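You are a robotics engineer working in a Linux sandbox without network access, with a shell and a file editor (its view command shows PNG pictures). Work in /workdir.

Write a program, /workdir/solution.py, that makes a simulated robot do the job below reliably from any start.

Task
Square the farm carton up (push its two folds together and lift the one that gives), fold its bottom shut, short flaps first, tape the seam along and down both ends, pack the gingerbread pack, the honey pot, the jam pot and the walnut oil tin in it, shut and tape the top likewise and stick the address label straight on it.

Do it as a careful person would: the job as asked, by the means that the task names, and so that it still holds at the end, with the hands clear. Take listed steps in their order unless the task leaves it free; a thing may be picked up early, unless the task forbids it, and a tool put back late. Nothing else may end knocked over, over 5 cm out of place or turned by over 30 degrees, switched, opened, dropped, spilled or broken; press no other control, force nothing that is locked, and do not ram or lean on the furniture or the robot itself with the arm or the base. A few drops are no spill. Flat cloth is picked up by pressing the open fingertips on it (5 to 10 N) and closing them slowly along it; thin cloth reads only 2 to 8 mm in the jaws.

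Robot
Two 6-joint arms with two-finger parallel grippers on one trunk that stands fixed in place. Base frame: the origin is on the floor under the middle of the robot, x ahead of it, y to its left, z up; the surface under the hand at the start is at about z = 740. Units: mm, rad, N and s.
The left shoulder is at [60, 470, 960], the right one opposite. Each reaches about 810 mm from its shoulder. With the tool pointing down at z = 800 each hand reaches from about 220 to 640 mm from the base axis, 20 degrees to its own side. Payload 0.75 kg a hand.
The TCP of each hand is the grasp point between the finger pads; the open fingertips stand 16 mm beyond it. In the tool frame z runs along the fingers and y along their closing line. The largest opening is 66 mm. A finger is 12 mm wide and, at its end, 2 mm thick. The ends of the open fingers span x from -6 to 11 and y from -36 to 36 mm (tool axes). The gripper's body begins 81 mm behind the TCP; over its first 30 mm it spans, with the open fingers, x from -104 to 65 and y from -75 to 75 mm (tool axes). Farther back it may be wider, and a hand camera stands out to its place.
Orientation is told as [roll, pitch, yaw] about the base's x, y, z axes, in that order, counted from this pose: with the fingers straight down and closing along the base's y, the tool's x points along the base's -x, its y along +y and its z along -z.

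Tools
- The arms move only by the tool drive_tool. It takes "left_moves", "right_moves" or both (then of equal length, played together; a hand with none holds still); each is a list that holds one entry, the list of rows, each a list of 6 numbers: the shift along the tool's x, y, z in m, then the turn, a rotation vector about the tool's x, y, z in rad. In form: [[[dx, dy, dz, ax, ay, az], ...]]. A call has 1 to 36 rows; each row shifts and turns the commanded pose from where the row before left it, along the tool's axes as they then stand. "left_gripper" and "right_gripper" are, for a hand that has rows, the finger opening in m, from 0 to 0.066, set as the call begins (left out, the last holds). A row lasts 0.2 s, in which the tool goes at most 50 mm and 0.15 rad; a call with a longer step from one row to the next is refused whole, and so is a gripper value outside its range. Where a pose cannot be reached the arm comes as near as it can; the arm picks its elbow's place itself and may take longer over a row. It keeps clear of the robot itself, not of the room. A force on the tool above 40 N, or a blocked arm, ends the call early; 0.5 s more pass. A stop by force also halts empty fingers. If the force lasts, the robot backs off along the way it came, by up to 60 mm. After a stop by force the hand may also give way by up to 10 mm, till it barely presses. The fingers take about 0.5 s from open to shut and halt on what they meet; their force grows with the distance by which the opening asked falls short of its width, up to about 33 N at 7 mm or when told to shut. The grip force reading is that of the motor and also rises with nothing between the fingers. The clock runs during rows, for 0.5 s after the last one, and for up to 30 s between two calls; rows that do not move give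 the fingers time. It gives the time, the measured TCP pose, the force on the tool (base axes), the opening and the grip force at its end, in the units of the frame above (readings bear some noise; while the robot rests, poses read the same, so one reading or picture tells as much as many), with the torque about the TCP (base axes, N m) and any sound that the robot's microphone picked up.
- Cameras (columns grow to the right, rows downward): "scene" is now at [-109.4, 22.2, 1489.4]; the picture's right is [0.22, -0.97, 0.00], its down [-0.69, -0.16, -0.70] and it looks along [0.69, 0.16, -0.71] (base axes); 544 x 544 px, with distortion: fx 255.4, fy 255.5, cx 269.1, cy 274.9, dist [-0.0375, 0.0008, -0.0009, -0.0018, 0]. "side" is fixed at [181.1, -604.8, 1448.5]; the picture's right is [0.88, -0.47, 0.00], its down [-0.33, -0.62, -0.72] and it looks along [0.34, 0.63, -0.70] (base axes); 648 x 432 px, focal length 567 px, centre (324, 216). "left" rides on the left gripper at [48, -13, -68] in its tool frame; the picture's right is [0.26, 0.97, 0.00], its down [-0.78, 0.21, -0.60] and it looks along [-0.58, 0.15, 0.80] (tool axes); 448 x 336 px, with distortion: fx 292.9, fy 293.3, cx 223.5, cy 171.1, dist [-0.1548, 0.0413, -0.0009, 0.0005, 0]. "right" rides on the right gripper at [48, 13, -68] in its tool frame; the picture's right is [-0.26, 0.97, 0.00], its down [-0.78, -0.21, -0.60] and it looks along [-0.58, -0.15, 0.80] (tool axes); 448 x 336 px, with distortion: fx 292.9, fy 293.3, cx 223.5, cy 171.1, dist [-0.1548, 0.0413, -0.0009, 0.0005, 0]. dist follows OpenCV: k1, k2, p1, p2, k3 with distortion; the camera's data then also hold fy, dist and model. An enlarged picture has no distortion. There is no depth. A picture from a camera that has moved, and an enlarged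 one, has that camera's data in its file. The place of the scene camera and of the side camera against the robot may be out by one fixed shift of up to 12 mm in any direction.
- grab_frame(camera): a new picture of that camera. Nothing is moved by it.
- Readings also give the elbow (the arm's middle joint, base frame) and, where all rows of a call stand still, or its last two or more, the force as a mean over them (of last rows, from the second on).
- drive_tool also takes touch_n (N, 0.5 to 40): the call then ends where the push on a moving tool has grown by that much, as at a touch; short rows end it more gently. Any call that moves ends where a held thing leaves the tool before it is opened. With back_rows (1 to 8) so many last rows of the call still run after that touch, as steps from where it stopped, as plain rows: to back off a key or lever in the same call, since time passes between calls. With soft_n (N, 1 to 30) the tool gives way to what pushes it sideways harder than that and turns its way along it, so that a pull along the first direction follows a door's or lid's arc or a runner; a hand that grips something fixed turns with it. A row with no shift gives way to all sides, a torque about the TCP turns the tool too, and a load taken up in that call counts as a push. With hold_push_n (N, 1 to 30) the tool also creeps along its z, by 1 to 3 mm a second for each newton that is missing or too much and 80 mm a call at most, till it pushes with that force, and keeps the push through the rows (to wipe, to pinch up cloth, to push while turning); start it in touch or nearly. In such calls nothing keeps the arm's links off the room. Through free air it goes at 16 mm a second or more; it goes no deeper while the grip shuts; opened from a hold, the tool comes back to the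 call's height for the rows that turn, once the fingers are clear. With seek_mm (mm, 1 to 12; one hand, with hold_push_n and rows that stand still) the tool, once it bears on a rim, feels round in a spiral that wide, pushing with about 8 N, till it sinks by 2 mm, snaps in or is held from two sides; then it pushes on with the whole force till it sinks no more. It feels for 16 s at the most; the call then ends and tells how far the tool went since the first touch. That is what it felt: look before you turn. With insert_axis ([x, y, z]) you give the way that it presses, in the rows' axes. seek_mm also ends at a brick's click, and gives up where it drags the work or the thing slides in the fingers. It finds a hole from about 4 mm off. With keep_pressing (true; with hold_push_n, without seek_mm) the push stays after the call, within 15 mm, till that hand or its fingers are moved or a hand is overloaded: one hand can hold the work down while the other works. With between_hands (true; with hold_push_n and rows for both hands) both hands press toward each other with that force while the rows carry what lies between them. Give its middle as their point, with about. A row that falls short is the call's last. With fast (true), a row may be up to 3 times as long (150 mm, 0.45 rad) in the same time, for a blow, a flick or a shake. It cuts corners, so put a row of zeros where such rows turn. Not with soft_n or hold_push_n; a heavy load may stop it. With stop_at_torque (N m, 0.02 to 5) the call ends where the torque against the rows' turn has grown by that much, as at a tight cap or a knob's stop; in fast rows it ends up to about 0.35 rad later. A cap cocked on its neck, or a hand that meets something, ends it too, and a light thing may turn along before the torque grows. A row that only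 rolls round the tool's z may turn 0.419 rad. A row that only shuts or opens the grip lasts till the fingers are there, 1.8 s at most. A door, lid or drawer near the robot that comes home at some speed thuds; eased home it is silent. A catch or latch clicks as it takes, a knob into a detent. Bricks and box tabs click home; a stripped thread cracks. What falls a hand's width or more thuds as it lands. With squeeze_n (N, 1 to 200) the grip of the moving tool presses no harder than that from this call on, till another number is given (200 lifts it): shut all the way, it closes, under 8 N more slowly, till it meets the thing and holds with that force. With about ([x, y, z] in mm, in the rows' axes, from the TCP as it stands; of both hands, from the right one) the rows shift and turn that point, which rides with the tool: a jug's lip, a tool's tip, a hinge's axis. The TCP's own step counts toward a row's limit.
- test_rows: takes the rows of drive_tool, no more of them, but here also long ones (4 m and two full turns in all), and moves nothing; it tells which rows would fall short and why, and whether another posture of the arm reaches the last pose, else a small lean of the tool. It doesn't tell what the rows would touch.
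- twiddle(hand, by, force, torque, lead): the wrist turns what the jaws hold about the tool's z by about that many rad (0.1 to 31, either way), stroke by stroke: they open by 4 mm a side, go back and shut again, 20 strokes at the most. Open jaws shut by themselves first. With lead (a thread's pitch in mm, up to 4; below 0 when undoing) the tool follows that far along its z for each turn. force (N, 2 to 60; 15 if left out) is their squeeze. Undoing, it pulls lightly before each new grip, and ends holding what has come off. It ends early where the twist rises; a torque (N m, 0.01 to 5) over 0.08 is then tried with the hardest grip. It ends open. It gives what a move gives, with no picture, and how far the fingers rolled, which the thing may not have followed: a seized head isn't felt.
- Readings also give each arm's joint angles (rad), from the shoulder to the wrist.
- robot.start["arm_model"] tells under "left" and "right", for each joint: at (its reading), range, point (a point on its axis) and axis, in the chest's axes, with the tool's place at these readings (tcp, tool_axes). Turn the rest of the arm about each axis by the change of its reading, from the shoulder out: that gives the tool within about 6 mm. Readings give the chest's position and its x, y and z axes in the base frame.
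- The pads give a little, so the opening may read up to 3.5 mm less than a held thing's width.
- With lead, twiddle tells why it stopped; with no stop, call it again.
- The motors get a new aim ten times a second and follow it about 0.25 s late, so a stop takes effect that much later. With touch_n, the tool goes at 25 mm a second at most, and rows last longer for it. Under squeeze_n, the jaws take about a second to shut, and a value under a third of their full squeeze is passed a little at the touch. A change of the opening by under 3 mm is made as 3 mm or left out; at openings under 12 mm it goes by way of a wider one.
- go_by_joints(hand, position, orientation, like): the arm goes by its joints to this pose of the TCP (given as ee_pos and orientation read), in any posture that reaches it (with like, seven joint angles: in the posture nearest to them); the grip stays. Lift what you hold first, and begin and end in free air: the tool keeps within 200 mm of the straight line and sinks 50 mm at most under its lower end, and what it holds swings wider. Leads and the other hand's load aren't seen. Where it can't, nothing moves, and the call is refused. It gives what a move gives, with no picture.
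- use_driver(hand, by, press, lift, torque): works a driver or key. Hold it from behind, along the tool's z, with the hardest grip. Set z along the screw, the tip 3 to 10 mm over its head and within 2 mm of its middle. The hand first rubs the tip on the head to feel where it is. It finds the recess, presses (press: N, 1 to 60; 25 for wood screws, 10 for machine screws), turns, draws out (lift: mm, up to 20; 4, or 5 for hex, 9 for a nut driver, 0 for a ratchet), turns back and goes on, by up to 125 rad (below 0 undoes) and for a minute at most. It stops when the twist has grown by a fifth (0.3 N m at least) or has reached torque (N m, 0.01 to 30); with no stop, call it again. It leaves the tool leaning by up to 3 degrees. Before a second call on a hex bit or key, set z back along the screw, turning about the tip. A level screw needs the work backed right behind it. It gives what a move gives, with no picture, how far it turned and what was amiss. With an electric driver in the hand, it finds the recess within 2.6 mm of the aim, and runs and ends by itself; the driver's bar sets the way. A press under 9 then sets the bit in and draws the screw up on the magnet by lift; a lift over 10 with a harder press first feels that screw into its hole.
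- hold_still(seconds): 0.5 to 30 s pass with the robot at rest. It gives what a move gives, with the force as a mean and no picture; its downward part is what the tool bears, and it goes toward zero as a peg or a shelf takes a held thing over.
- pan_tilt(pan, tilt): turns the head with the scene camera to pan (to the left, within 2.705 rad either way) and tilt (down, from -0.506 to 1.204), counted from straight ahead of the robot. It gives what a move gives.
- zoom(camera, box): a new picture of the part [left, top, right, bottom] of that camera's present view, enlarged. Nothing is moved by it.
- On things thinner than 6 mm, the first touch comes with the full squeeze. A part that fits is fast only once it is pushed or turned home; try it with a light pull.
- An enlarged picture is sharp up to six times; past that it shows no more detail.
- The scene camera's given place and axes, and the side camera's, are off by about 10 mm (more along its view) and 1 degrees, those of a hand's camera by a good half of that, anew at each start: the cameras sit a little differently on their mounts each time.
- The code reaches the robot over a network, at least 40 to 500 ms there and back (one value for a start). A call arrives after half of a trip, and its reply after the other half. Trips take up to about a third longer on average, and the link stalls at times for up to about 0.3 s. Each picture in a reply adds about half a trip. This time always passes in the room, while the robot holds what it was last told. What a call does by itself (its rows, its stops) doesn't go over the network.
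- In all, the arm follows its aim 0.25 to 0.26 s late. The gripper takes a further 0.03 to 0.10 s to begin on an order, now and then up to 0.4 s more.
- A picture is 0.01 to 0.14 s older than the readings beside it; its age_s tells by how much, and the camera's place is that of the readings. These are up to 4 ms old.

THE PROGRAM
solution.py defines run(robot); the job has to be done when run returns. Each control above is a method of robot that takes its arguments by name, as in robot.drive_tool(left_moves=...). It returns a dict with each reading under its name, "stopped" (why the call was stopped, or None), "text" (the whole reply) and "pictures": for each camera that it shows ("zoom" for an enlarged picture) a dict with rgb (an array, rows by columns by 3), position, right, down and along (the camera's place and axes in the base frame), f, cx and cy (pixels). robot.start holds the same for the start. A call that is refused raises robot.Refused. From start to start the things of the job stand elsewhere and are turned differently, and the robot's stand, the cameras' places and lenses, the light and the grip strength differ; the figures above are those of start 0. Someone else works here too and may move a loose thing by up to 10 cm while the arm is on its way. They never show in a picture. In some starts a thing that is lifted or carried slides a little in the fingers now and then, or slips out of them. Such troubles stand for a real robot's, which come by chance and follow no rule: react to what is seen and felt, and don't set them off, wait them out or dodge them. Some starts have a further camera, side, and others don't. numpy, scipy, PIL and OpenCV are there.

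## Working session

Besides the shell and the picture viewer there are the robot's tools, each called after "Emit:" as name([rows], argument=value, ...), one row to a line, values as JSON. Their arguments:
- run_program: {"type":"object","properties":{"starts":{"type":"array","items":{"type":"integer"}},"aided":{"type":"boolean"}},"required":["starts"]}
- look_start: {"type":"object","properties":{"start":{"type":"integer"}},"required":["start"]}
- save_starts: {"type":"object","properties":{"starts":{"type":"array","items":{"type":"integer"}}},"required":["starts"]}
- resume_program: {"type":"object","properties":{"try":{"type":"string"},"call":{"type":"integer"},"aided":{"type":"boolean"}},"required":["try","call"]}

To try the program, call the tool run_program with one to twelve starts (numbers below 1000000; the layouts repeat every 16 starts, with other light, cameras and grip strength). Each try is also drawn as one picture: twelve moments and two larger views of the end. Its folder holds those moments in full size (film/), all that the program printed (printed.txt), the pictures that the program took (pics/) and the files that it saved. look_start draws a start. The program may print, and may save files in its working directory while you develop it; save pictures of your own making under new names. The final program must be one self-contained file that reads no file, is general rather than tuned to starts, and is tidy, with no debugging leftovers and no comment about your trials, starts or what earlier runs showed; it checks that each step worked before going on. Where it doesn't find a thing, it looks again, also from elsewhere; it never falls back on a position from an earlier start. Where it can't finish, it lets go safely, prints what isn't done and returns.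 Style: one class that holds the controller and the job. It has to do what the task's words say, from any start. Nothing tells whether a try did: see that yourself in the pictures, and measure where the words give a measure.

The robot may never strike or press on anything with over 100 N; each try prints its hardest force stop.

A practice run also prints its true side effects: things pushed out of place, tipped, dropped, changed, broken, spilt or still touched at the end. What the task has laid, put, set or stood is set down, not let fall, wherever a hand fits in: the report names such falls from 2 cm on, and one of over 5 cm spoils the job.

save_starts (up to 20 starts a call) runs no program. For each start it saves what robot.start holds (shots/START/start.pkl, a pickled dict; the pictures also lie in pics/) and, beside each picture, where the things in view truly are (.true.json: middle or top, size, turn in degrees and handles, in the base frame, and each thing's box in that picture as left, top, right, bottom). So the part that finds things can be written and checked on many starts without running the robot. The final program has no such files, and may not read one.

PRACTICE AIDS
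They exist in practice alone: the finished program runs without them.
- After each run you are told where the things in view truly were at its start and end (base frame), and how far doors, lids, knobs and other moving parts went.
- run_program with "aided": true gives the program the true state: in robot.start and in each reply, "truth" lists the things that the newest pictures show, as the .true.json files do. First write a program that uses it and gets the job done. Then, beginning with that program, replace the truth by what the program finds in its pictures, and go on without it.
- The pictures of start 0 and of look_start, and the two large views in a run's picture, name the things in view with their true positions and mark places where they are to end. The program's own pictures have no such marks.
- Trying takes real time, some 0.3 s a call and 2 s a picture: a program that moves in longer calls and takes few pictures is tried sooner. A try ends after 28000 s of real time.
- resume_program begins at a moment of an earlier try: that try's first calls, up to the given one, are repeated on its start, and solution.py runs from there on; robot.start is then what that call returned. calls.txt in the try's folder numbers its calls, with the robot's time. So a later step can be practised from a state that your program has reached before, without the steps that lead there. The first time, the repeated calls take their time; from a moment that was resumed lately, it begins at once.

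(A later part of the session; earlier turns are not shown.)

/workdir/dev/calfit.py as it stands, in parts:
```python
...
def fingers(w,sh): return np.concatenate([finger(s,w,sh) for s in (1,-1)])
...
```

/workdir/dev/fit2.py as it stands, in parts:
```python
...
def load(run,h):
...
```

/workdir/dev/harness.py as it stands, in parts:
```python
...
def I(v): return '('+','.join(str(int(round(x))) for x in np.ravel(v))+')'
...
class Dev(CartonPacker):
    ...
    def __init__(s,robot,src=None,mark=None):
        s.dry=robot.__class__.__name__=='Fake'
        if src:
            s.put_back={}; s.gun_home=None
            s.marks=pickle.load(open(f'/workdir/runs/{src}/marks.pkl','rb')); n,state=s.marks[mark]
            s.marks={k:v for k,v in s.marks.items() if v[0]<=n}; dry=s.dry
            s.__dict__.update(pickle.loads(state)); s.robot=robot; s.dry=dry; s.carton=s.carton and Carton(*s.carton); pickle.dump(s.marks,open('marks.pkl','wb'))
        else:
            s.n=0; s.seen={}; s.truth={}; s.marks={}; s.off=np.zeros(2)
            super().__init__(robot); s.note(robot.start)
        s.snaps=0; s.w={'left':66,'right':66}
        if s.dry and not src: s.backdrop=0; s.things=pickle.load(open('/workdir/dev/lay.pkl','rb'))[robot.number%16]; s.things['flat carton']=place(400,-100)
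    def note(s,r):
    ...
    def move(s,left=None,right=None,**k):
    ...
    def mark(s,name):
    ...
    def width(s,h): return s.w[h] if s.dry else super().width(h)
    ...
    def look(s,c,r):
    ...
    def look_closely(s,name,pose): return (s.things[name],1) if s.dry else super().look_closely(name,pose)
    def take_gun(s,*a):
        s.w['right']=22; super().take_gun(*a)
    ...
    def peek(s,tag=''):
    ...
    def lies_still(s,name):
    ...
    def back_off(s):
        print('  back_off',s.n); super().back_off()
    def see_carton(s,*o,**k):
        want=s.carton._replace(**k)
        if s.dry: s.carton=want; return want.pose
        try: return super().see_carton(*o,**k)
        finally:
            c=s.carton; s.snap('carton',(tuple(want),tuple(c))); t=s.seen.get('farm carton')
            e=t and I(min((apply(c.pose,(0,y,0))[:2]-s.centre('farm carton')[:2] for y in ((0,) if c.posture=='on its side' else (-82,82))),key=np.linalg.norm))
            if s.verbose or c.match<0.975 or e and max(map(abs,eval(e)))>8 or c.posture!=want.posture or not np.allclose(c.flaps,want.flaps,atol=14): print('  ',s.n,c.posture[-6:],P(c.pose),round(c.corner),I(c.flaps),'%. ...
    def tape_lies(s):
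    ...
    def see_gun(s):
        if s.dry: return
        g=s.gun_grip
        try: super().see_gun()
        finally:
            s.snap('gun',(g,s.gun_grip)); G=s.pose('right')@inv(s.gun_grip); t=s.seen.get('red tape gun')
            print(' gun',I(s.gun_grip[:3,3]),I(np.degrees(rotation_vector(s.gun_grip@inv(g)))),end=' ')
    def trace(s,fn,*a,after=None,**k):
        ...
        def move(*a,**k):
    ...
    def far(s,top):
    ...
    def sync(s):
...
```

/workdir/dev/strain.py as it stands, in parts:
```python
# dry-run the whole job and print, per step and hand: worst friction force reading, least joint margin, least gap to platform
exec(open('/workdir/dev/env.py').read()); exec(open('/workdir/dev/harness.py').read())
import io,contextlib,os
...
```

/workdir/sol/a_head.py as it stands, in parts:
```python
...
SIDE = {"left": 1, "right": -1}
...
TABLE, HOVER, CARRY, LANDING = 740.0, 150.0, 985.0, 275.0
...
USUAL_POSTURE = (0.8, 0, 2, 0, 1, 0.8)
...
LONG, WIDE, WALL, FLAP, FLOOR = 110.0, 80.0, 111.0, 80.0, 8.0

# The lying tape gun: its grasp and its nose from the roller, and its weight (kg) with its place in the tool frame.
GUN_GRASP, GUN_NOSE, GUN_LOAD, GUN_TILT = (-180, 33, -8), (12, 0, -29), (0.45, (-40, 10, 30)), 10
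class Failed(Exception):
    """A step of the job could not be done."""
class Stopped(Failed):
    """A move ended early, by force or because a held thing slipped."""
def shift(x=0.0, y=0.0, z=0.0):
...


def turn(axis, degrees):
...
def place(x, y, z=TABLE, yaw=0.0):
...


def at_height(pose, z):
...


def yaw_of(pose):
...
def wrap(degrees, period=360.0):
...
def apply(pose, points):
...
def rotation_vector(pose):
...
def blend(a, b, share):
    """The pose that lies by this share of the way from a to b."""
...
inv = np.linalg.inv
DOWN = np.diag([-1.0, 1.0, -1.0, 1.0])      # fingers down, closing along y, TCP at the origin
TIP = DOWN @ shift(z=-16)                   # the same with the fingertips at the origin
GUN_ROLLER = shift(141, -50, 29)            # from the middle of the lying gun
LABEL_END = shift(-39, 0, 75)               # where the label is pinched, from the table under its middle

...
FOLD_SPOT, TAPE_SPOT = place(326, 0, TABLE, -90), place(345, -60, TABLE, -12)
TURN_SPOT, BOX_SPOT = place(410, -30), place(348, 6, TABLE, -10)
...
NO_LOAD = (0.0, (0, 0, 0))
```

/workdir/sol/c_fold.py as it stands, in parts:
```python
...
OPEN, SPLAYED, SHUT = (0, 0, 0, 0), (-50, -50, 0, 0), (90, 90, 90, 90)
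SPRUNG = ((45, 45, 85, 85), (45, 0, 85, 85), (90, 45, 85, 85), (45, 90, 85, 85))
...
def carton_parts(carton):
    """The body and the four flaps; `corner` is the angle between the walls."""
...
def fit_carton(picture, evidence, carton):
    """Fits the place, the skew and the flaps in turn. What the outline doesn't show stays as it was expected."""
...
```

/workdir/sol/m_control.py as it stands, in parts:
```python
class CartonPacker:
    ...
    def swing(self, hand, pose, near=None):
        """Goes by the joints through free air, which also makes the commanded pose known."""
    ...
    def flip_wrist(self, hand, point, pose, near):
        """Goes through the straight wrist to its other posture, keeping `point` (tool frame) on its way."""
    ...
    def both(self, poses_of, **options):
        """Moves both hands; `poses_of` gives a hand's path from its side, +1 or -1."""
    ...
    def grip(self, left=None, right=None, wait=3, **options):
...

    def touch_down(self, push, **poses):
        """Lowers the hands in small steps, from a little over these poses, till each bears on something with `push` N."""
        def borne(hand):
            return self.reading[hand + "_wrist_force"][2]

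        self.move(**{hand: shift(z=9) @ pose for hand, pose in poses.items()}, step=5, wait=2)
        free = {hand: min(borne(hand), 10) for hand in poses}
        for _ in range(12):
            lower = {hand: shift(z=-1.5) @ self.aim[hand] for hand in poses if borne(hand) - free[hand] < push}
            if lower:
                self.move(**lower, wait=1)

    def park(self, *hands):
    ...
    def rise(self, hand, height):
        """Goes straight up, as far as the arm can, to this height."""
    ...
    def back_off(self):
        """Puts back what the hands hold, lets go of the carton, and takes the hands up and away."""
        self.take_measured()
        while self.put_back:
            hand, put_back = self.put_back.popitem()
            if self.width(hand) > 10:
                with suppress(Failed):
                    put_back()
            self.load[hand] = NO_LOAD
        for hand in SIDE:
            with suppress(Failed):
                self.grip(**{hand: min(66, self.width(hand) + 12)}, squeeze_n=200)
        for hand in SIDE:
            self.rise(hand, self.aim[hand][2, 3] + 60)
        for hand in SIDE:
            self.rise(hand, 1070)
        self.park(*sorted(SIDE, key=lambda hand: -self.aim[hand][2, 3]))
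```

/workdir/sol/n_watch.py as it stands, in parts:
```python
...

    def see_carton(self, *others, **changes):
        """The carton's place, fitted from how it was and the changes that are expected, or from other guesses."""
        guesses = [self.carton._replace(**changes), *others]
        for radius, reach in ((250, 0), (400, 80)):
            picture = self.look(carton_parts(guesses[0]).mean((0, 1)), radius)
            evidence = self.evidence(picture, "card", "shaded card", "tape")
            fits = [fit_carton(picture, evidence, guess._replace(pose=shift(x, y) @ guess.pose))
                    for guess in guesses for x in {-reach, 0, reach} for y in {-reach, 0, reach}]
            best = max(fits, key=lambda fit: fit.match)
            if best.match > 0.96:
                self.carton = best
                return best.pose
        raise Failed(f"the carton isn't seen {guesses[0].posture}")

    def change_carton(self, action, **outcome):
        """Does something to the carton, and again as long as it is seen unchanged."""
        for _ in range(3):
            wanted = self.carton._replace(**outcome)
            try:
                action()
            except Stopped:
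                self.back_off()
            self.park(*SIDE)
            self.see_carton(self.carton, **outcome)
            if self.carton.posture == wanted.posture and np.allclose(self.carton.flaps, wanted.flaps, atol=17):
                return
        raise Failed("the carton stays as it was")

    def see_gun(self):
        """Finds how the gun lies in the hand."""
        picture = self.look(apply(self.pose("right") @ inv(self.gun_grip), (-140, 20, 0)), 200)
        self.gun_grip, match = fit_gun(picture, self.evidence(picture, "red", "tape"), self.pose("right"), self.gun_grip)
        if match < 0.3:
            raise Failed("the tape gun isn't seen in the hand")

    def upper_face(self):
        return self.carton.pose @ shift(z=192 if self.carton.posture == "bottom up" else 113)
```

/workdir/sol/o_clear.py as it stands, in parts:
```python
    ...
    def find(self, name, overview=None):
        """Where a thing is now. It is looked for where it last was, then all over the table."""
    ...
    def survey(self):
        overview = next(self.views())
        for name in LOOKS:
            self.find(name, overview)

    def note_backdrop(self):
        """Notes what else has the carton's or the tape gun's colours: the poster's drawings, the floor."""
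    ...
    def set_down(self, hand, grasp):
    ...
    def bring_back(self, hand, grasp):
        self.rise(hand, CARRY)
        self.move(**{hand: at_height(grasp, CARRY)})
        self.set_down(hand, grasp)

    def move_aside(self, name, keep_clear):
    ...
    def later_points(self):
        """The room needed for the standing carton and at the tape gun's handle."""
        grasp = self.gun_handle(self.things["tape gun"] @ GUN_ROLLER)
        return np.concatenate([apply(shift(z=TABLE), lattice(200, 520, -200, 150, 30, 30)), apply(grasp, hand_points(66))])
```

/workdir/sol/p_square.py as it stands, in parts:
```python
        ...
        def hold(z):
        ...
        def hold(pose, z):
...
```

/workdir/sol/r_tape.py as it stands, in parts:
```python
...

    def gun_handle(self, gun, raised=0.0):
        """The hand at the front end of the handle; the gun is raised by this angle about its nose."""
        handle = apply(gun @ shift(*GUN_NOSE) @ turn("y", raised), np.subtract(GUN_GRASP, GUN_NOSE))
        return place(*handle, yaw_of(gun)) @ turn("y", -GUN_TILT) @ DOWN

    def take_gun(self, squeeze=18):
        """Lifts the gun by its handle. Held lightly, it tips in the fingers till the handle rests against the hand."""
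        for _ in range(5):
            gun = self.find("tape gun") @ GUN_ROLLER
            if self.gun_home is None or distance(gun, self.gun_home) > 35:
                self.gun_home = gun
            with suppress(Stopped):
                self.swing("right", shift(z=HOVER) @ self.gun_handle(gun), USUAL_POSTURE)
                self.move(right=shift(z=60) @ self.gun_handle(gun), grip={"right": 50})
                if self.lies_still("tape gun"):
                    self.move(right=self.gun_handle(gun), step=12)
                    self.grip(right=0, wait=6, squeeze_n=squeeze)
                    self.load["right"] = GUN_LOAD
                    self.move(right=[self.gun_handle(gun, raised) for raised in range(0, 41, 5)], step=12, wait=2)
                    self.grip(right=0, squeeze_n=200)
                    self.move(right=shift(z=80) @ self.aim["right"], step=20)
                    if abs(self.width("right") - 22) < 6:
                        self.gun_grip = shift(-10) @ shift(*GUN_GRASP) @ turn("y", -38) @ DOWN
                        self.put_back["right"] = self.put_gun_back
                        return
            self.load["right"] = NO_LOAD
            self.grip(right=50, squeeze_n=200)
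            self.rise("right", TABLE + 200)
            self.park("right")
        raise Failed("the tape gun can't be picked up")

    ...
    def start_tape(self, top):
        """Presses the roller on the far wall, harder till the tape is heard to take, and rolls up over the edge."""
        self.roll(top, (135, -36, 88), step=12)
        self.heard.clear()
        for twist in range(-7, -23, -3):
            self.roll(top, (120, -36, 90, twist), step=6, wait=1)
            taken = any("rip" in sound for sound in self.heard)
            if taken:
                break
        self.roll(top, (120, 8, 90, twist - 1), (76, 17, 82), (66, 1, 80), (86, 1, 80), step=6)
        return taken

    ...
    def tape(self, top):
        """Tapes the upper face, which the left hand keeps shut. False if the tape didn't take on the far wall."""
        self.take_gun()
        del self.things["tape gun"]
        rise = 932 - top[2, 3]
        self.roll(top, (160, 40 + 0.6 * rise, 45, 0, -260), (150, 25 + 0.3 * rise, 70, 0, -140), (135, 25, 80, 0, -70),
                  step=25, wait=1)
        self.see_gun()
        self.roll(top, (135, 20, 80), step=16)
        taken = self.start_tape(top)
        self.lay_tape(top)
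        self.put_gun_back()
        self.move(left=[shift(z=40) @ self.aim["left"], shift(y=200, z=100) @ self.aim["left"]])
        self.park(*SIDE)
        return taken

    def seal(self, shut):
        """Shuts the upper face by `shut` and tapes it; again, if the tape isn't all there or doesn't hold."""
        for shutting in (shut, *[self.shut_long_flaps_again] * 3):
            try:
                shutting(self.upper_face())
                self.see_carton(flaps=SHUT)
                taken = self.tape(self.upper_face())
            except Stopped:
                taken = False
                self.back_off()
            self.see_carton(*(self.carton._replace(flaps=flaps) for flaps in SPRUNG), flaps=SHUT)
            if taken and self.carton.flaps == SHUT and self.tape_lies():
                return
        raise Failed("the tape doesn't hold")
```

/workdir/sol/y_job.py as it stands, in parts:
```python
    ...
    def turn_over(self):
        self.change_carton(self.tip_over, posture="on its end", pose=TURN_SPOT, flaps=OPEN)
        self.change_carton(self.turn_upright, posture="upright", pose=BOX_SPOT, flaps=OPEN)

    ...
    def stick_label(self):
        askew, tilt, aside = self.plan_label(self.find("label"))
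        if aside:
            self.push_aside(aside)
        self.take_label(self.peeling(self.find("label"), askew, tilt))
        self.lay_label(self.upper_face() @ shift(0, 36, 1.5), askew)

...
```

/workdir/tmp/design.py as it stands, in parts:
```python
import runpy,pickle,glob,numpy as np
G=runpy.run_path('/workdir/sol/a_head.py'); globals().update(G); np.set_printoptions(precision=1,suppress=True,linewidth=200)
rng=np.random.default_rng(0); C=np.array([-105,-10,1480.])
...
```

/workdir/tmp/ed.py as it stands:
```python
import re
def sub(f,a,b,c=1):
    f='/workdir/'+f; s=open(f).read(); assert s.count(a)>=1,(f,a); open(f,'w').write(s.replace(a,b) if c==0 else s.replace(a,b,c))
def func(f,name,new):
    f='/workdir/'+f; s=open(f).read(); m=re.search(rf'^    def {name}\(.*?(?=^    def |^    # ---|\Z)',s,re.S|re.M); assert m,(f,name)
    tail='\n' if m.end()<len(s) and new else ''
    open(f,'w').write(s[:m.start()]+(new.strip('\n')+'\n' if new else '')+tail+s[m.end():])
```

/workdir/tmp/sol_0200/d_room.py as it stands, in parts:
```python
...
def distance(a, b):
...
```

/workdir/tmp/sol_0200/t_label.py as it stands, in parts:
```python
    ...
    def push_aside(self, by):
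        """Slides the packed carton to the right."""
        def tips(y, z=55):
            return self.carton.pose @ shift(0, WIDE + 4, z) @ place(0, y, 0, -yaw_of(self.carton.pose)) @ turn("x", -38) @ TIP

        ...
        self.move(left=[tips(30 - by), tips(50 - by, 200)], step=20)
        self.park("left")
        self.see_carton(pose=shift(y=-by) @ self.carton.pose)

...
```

```bash
cd /workdir; python3 - <<'E'
exec(open('tmp/ed.py').read())
func('sol/r_tape.py','gun_handle','''
    def gun_handle(self, lay, raised=0.0):
        """The hand at the front end of the handle; the gun is raised from its `lay` by this angle about its nose."""
        nose = lay @ GUN_ROLLER @ shift(*GUN_NOSE) @ turn("y", raised)
        return place(*apply(nose, np.subtract(GUN_GRASP, GUN_NOSE)), yaw_of(lay)) @ turn("y", -GUN_TILT) @ DOWN
''')
sub('sol/o_clear.py','self.gun_handle(self.things["tape gun"] @ GUN_ROLLER)','self.gun_handle(self.things["tape gun"])')
sub('sol/o_clear.py','''            self.find(name, overview)
''','''            self.find(name, overview)
        self.gun_home = self.things["tape gun"]
''')
sub('sol/a_head.py','''LABEL_END =''','''GUN_GRIP = shift(-184, 33, -8) @ turn("y", -38) @ DOWN      # the hand on the lifted gun
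LABEL_END =''')
func('sol/r_tape.py','take_gun','''
    def lift_gun(self, lay, squeeze):
        """Held not too firmly, the gun tips in the fingers as it rises, till its handle rests against the hand."""
        self.move(right=self.gun_handle(lay), step=12)
        self.grip(right=0, wait=6, squeeze_n=squeeze)
        del self.things["tape gun"]
        self.load["right"], self.gun_grip, self.put_back["right"] = GUN_LOAD, GUN_GRIP, self.lay_gun_down
        self.move(right=[self.gun_handle(lay, raised) for raised in range(0, 29, 4)], step=14, wait=2)
        self.grip(right=0, squeeze_n=200)
        self.move(right=shift(z=90) @ self.aim["right"], step=20)
        self.see_gun()

    def take_gun(self):
        """Takes the gun; again if it has been moved, has slid in the fingers or hasn't tipped all the way."""
        squeeze = 24
        for _ in range(6):
            last_seen = self.things["tape gun"]
            lay = self.find("tape gun")
            if distance(lay, last_seen) > 20:
                self.gun_home = lay
            self.swing("right", shift(z=HOVER) @ self.gun_handle(lay), USUAL_POSTURE)
            self.move(right=shift(z=60) @ self.gun_handle(lay), grip={"right": 50})
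            if not self.lies_still("tape gun"):
                self.rise("right", TABLE + 200)
                self.park("right")
                continue
            with suppress(Stopped):
                self.lift_gun(lay, squeeze)
                if np.degrees(rotation_vector(self.gun_grip @ inv(GUN_GRIP)))[1] > 10:
                    squeeze -= 4
                elif distance(self.gun_grip, GUN_GRIP) < 14:
                    self.put_back["right"] = self.put_gun_back
                    return
            self.lay_gun_down()
        raise Failed("the tape gun can't be picked up")
''')
func('sol/r_tape.py','put_gun_back','''
    def lay_gun_down(self):
        """Lays the gun in its place, nose first, unless it has already left the fingers."""
        def handle(raised=0.0, z=0.0):
            return shift(z=z + np.clip(self.gun_grip[2, 3] + 10, 0, 12)) @ self.gun_handle(self.gun_home, raised)

        if "tape gun" not in self.things:
            self.grip(right=0, squeeze_n=200)
            if self.width("right") > 10:
                with suppress(Stopped):
                    self.move(right=handle(31, 90))
                    self.move(right=handle(31, 20), step=18)
                    self.move(right=[handle(raised) for raised in range(31, 0, -5)] + [handle()], step=9, wait=1)
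        self.load["right"], self.things["tape gun"] = NO_LOAD, self.gun_home
        self.put_back.pop("right", None)
        self.grip(right=50)
        self.rise("right", max(self.aim["right"][2, 3] + 30, TABLE + 200))
        self.park("right")
        self.find("tape gun")

    def put_gun_back(self):
        self.rise("right", self.aim["right"][2, 3] + self.upper_face()[2, 3] + 70
                  - (self.aim["right"] @ inv(self.gun_grip))[2, 3])
        with suppress(Stopped):
            self.flip_wrist("right", (0, 0, 0), place(330, -330, 1120, 45) @ turn("y", -10) @ DOWN, (0.5, -0.5, 2, 0, 1, 0))
        self.lay_gun_down()

    def tidy_gun(self):
        for _ in range(2):
            lay = self.things["tape gun"]
            if distance(lay, self.gun_home) > 35 or abs(wrap(yaw_of(lay) - yaw_of(self.gun_home))) > 20:
                self.take_gun()
                self.lay_gun_down()
''')
sub('sol/r_tape.py','''        del self.things["tape gun"]
        rise''','''        rise''')
sub('sol/r_tape.py','(120, 8, 90, twist - 1), (76, 17, 82), (66, 1, 80), (86, 1, 80)','(120, -2, 90, twist - 1), (86, 22, 84), (72, 22, 82), (66, 1, 80), (88, 1, 80)')
sub('sol/r_tape.py','''        self.park(*SIDE)
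        return taken''','''        self.park("left")
        return taken''')
func('sol/r_tape.py','seal','''
    def seal(self, shut):
        """Shuts the upper face by `shut` and tapes it; again, if the tape isn't all there or doesn't hold."""
        spot = TAPE_SPOT if self.carton.posture == "bottom up" else BOX_SPOT
        for _ in range(4):
            try:
                shut(self.upper_face())
                self.see_carton(flaps=SHUT)
                taken = self.tape(self.upper_face())
            except Stopped:
                taken = False
                self.back_off()
            self.see_carton(*(self.carton._replace(flaps=flaps) for flaps in SPRUNG), flaps=SHUT)
            if taken and self.carton.flaps == SHUT and self.tape_lies():
                return self.tidy_gun()
            self.slide_carton(spot)
            shut = self.shut_long_flaps_again
        raise Failed("the tape doesn't hold")
''')
sub('sol/n_watch.py','raise Failed("the tape gun isn\'t seen','raise Stopped("the tape gun isn\'t seen')
func('sol/n_watch.py','see_carton','''
    def see_carton(self, *others, **changes):
        """The carton's place, fitted from how it was and the changes that are expected.

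        One of the other guesses is taken only if it fits clearly better.
        """
        expected = self.carton._replace(**changes)
        for radius, reach in ((250, 0), (400, 80)):
            picture = self.look(carton_parts(expected).mean((0, 1)), radius)
            evidence = self.evidence(picture, "card", "shaded card", "tape")
            fits = [(fit_carton(picture, evidence, guess._replace(pose=shift(x, y) @ guess.pose)), guess is expected)
                    for guess in (expected, *others) for x in {-reach, 0, reach} for y in {-reach, 0, reach}]
            best = max(fits, key=lambda fit: fit[0].match + 0.008 * fit[1])[0]
            if best.match > 0.96:
                self.carton = best
                return best.pose
        raise Failed(f"the carton isn't seen {expected.posture}")
''')
func('sol/n_watch.py','change_carton','''
    def change_carton(self, action, **outcome):
        """Does something to the carton, and again as long as it is seen unchanged."""
        for _ in range(3):
            wanted = self.carton._replace(**outcome)
            try:
                action()
            except Stopped:
                self.back_off()
                self.see_carton(wanted)
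            else:
                self.park(*SIDE)
                self.see_carton(self.carton, **outcome)
            if self.carton.posture == wanted.posture and np.allclose(self.carton.flaps, wanted.flaps, atol=17):
                return
        raise Failed("the carton stays as it was")

    def slide_carton(self, spot):
        """Unless the carton is at `spot`, takes it between the fingertips of both hands and slides it there."""
        def tips(pose, side, gap=0.0):
            return pose @ shift(0, side * (WIDE + 4 + gap), height) @ turn("x", -side * 42) @ TIP

        height = self.upper_face()[2, 3] - TABLE - 30
        for _ in range(2):
            box = self.carton.pose
            if distance(box, spot) < 25 and abs(wrap(yaw_of(box) - yaw_of(spot))) < 8:
                return
            way = [box, box] + [blend(box, spot, share / 4) for share in range(5)]
            try:
                for hand, side in SIDE.items():
                    self.swing(hand, shift(z=130) @ tips(box, side, 50), USUAL_POSTURE)
                self.both(lambda s: tips(box, s, 25), grip={"left": 0, "right": 0}, step=22)
                self.both(lambda s: tips(box, s), step=6)
                self.both(lambda s: [tips(pose, s) for pose in way], step=9, wait=1, between_hands=True, hold_push_n=8)
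                self.both(lambda s: tips(spot, s, 30), step=8)
                self.both(lambda s: shift(z=110) @ tips(spot, s, 50))
                self.park(*SIDE)
            except Stopped:
                self.back_off()
            self.see_carton(self.carton, pose=spot)
''')
func('sol/t_label.py','push_aside','')
sub('sol/y_job.py','''        if aside:
            self.push_aside(aside)
''','''        self.slide_carton(shift(y=-aside) @ self.carton.pose)
''')
sub('dev/harness.py',"s.robot=robot; s.dry=dry;","s.robot=robot; s.dry=dry; s.gun_home=s.things['tape gun'] if s.gun_home is None else s.gun_home;")
sub('dev/harness.py',"s.things['flat carton']=place(400,-100)","s.things['flat carton']=place(400,-100); s.gun_home=s.things['tape gun']")
sub('dev/harness.py',"I(np.degrees(rotation_vector(s.gun_grip@inv(g)))),end","I(np.degrees(rotation_vector(s.gun_grip@inv(GUN_GRIP)))),end")
E
dev/b 0 <<'E'
@safely
def run(robot):
    d=Dev(robot,'110_start16','folded').sync(); d.verbose=1
    d.see_carton(pose=place(325,16,TABLE,-36),flaps=(50,45,85,85)); d.peek(); d.find('tape gun')
    d.slide_carton(TAPE_SPOT); d.peek()
    d.seal(d.shut_long_flaps_again); d.mark('taped'); d.far(d.upper_face())
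E
python3 dev/strain.py 12 | grep "tape\|gun\|FAIL"; python3 tmp/all.py slide_carton take_gun lift_gun lay_gun_down 2>&1 | tail -17
```

```text
dry ok
resume 110_start16 258
folded   lift_gun           r F 22 j3=2.30 m0.80(j3) gap 122 |
folded   tape               r F 36 j3=1.20 m0.82(j3) gap 228 | l F 25 j3=1.62 m0.85(j2) gap 165 |
folded   start_tape         r F 52 j3=0.90 m0.66(j6) gap 313 |
folded   lay_tape           r F 29 j3=1.46 m0.45(j6) gap 144 | l F 33 j3=1.23 m0.66(j2) gap 125 |
folded   put_gun_back       r F 25 j3=1.67 m0.62(j5) gap 265 |
folded   lay_gun_down       r F 25 j3=1.67 m0.62(j5) gap 123 |
taped    tip_over           l F 33 j3=1.27 m0.38(j2) gap 111 | r F 29 j3=1.42 m0.44(j4) gap  54 |
taped    stand_up           l F 38 j3=1.08 m0.50(j5) gap  23 | r F 41 j3=1.01 m0.47(j5) gap  23 |
packed   lift_gun           r F 22 j3=2.30 m0.80(j3) gap 122 |
packed   tape               r F 39 j3=1.18 m0.76(j2) gap 227 | l F 22 j3=1.95 m0.87(j2) gap 112 |
packed   start_tape         r F 60 j3=0.81 m0.48(j2) gap 259 |
packed   lay_tape           r F 31 j3=1.43 m0.41(j6) gap  65 | l F 25 j3=1.68 m0.75(j2) gap  59 |
packed   put_gun_back       r F 25 j3=1.67 m0.62(j5) gap 230 |
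packed   lay_gun_down       r F 25 j3=1.67 m0.62(j5) gap 123 |
taped2   take_label         l F 23 j3=2.26 m0.71(j2) gap 124 |
taped2   lay_label          l F 22 j3=2.06 m0.80(j3) gap  23 | r F 40 j3=1.06 m0.33(j6) gap 100 |
Traceback (most recent call last):
  File "/workdir/tmp/all.py", line 12, in <module>
    d.tape(); d.carton=Carton('upright',BOX_SPOT,90,SHUT,1); o=d.plan_label(L['label']); d.stick_label()
    ~~~~~~^^
TypeError: CartonPacker.tape() missing 1 required positional argument: 'top'
```

```bash
cd /workdir; python3 - <<'E'
exec(open('tmp/ed.py').read())
func('sol/r_tape.py','lay_gun_down','''
    def lay_gun_down(self):
        """Lays the gun in its place, nose first, unless it has already left the fingers."""
        def handle(raised=0.0, z=0.0):
            return shift(z=z + np.clip(self.gun_grip[2, 3] + 10, 0, 12)) @ self.gun_handle(self.gun_home, raised)

        for _ in range(3):
            self.grip(right=0, squeeze_n=200)
            with suppress(Stopped):
                if self.width("right") > 10 and "tape gun" not in self.things:
                    self.move(right=handle(31, 90))
                    self.move(right=handle(31, 20), step=18)
                    self.move(right=[handle(raised) for raised in range(31, 0, -5)] + [handle()], step=9, wait=1)
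                break
        self.load["right"], self.things["tape gun"] = NO_LOAD, self.gun_home
        self.put_back.pop("right", None)
        self.grip(right=50)
        self.rise("right", max(self.aim["right"][2, 3] + 30, TABLE + 200))
        self.park("right")
        self.find("tape gun")
''')
sub('sol/r_tape.py','''            self.grip(right=0, squeeze_n=200)
            with suppress(Stopped):
                if self.width("right") > 10 and "tape gun" not in self.things:
''','''            with suppress(Stopped):
                if "tape gun" not in self.things and self.holds_something("right"):
''')
sub('sol/r_tape.py','''        with suppress(Stopped):
            self.flip_wrist("right", (0, 0, 0), place(330, -330, 1120, 45) @ turn("y", -10) @ DOWN, (0.5, -0.5, 2, 0, 1, 0))
''','''        self.flip_wrist("right", (0, 0, 0), place(330, -330, 1120, 45) @ turn("y", -10) @ DOWN, (0.5, -0.5, 2, 0, 1, 0))
''')
sub('sol/r_tape.py','self.grip(right=50)\n        self.rise("right", max','self.grip(right=50, squeeze_n=200)\n        self.rise("right", max')
sub('sol/m_control.py','''        while self.put_back:
            hand, put_back = self.put_back.popitem()
            if self.width(hand) > 10:
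                with suppress(Failed):
                    put_back()
            self.load[hand] = NO_LOAD
        for hand in SIDE:
''','''        for hand in list(self.put_back) * 3:
            if hand in self.put_back:
                with suppress(Failed):
                    self.put_back[hand]()
        self.put_back.clear()
        for hand in SIDE:
            self.load[hand] = NO_LOAD
''')
sub('sol/m_control.py','''    def touch_down(''','''    def holds_something(self, hand):
        self.grip(**{hand: 0})
        return self.width(hand) > 10

    def touch_down(''')
sub('sol/o_clear.py','''        self.rise(hand, CARRY)
        self.move(**{hand: at_height(grasp, CARRY)})
        self.set_down(hand, grasp)
''','''        if self.holds_something(hand):
            self.rise(hand, CARRY)
            self.move(**{hand: at_height(grasp, CARRY)})
            self.set_down(hand, grasp)
''')
sub('tmp/all.py',"d.tape(); d.carton","d.tape(d.upper_face()); d.carton")
E
dev/b 0 -r;  python3 tmp/all.py slide_carton take_gun lay_gun_down 2>&1 | tail -17
```

```text
dry ok
resume 110_start16 258
0 (-15, 30, 0) take_gun F14 m0.92 g165 lay_gun_down F24 m0.69 g155
1 (-15, 30, 0) take_gun F13 m0.91 g187 lay_gun_down F25 m0.67 g178
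2 (-15, 30, 0) take_gun F13 m0.91 g206 lay_gun_down F26 m0.68 g198
3 (-25, 30, 0) take_gun F18 m0.54 g65 lay_gun_down F20 m0.51 g48
4 (-25, 30, 0) take_gun F16 m0.76 g125 lay_gun_down F16 m0.69 g114
5 (-15, 30, 0) take_gun F16 m0.75 g110 lay_gun_down F21 m0.67 g99
6 (-15, 52, 0) take_gun F16 m0.73 g110 lay_gun_down F17 m0.70 g98
7 (-15, 30, 0) take_gun F15 m0.89 g136 lay_gun_down F23 m0.67 g126
8 (-15, 30, 0) take_gun F14 m0.97 g175 lay_gun_down F24 m0.68 g166
9 (-15, 30, 0) take_gun F14 m0.95 g171 lay_gun_down F24 m0.68 g162
10 (-15, 30, 105) take_gun F15 m0.90 g136 lay_gun_down F23 m0.67 g125 slide_carton F28 m0.56 g77
11 (-15, 30, 0) take_gun F19 m0.50 g58 lay_gun_down F21 m0.47 g40
12 (-15, 30, 0) take_gun F15 m0.82 g133 lay_gun_down F22 m0.68 g123
13 (-15, 30, 0) take_gun F14 m0.91 g162 lay_gun_down F22 m0.69 g153
14 (-15, 30, 70) take_gun F13 m0.77 g235 lay_gun_down F30 m0.64 g227 slide_carton F26 m0.62 g77
15 (-15, 30, 0) take_gun F14 m0.93 g169 lay_gun_down F24 m0.69 g160
```

Emit:
resume_program(try="110_start16", call=330, aided=true)

```text
start 16: the program ran to its end; ended at 776 s after 88 calls; force stops 0; side effects: none; picture: runs/114_start16/film.png
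truly, at the start (base frame, mm): farm carton middle [375.0, 26.0, 742.0], turned -11.0 degrees; gingerbread pack middle [371.0, 338.0, 761.0], turned 119.0 degrees; farm carton inside top [365.0, -22.0, 823.0], turned -11.0 degrees; honey pot middle [317.0, -243.0, 769.0], turned 121.0 degrees; jam pot middle [632.0, -264.0, 769.0], turned -9.0 degrees; walnut oil tin middle [270.0, 254.0, 774.0], turned -99.0 degrees; address label middle [544.0, 269.0, 815.0], turned -104.0 degrees; farm carton left top flap middle [364.0, 123.0, 748.0], turned to 0.0 degrees (shut 90.0, open 0.0); farm carton front top flap middle [394.0, 121.0, 742.0], turned to 0.0 degrees (shut 90.0, open 0.0); farm carton left wall middle [346.0, 32.0, 748.0], turned to 2.0 degrees (shut 90.0, open 0.0); farm carton back top flap middle [551.0, 89.0, 751.0], turned to 0.0 degrees (shut 90.0, open 0.0); label feeder middle [576.0, 261.0, 777.0], turned -104.0 degrees; farm carton left bottom flap middle [327.0, -58.0, 748.0], turned to 0.0 degrees (shut 90.0, open 0.0); farm carton front bottom flap middle [356.0, -68.0, 742.0], turned to 0.0 degrees (shut 90.0, open 0.0); farm carton back wall middle [532.0, -5.0, 751.0], turned to 178.0 degrees (shut 90.0, open 0.0); farm carton back bottom flap middle [513.0, -100.0, 751.0], turned to 0.0 degrees (shut 90.0, open 0.0)
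truly, at the end (base frame, mm): farm carton middle [311.0, -141.0, 876.0], turned -18.0 degrees; gingerbread pack middle [371.0, 338.0, 761.0], turned 119.0 degrees; farm carton inside top [336.0, -63.0, 926.0], turned -18.0 degrees; honey pot middle [321.0, -535.0, 769.0], turned 121.0 degrees; jam pot middle [472.0, -556.0, 769.0], turned -12.0 degrees; walnut oil tin middle [270.0, 254.0, 774.0], turned -99.0 degrees; address label middle [544.0, 269.0, 815.0], turned -104.0 degrees; red tape gun middle [460.0, -437.0, 769.0], turned 3.0 degrees; farm carton front bottom flap middle [323.0, -102.0, 932.0], turned to 90.2 degrees (shut 90.0, open 0.0); farm carton right bottom flap middle [406.0, -85.0, 928.0], turned to 90.0 degrees (shut 90.0, open 0.0)
truly, parts that move: farm carton left top flap turns from 90 (shut) to 0 (open) degrees: 0 at the start, 0 to 1.3 on the way, 1.1 at the end; farm carton front top flap turns from 90 (shut) to 0 (open) degrees: 0 at the start, -0.1 to 11.7 on the way, 3.6 at the end; farm carton left wall turns from 90 (shut) to 0 (open) degrees: 2 at the start, 2 to 130.6 on the way, 88.7 at the end; farm carton back top flap turns from 90 (shut) to 0 (open) degrees: 0 at the start, -3.4 to 13.3 on the way, -0.4 at the end; farm carton left bottom flap turns from 90 (shut) to 0 (open) degrees: 0 at the start, 0 to 114.6 on the way, 90 at the end; farm carton front bottom flap turns from 90 (shut) to 0 (open) degrees: 0 at the start, -9.5 to 90.3 on the way, 90.2 at the end; farm carton back wall turns from 90 (shut) to 0 (open) degrees: 178 at the start, 49.4 to 178 on the way, 91.3 at the end; farm carton back bottom flap turns from 90 (shut) to 0 (open) degrees: 0 at the start, -10.6 to 90.3 on the way, 90.3 at the end
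   259 tom up (325,15,-37) 89 (52,29,85,85) 0.985 (4,-3) 
      ('(271,-51,876)', -38.0, 90)
   271 tom up (347,-74,-11) 89 (51,19,85,85) 0.998 (3,0) 
     fb=18 rb=88 ('(327,-158,876)', -11.0, 90)
   283 tom up (336,-62,-17) 89 (90,90,90,90) 0.997 (1,-1) 
 gun (-168,33,-12) (0,4,-4)  gun (-172,33,-12) (0,3,-1)  gun (-186,33,-10) (0,4,-1)    340 tom up (339,-60,-18) 89 (90,90,90,90) 0.997 (2,0) 
== taped 341 318:r 319:rr 320:rr 325:r 326:rr 327:rr 328:snap
```

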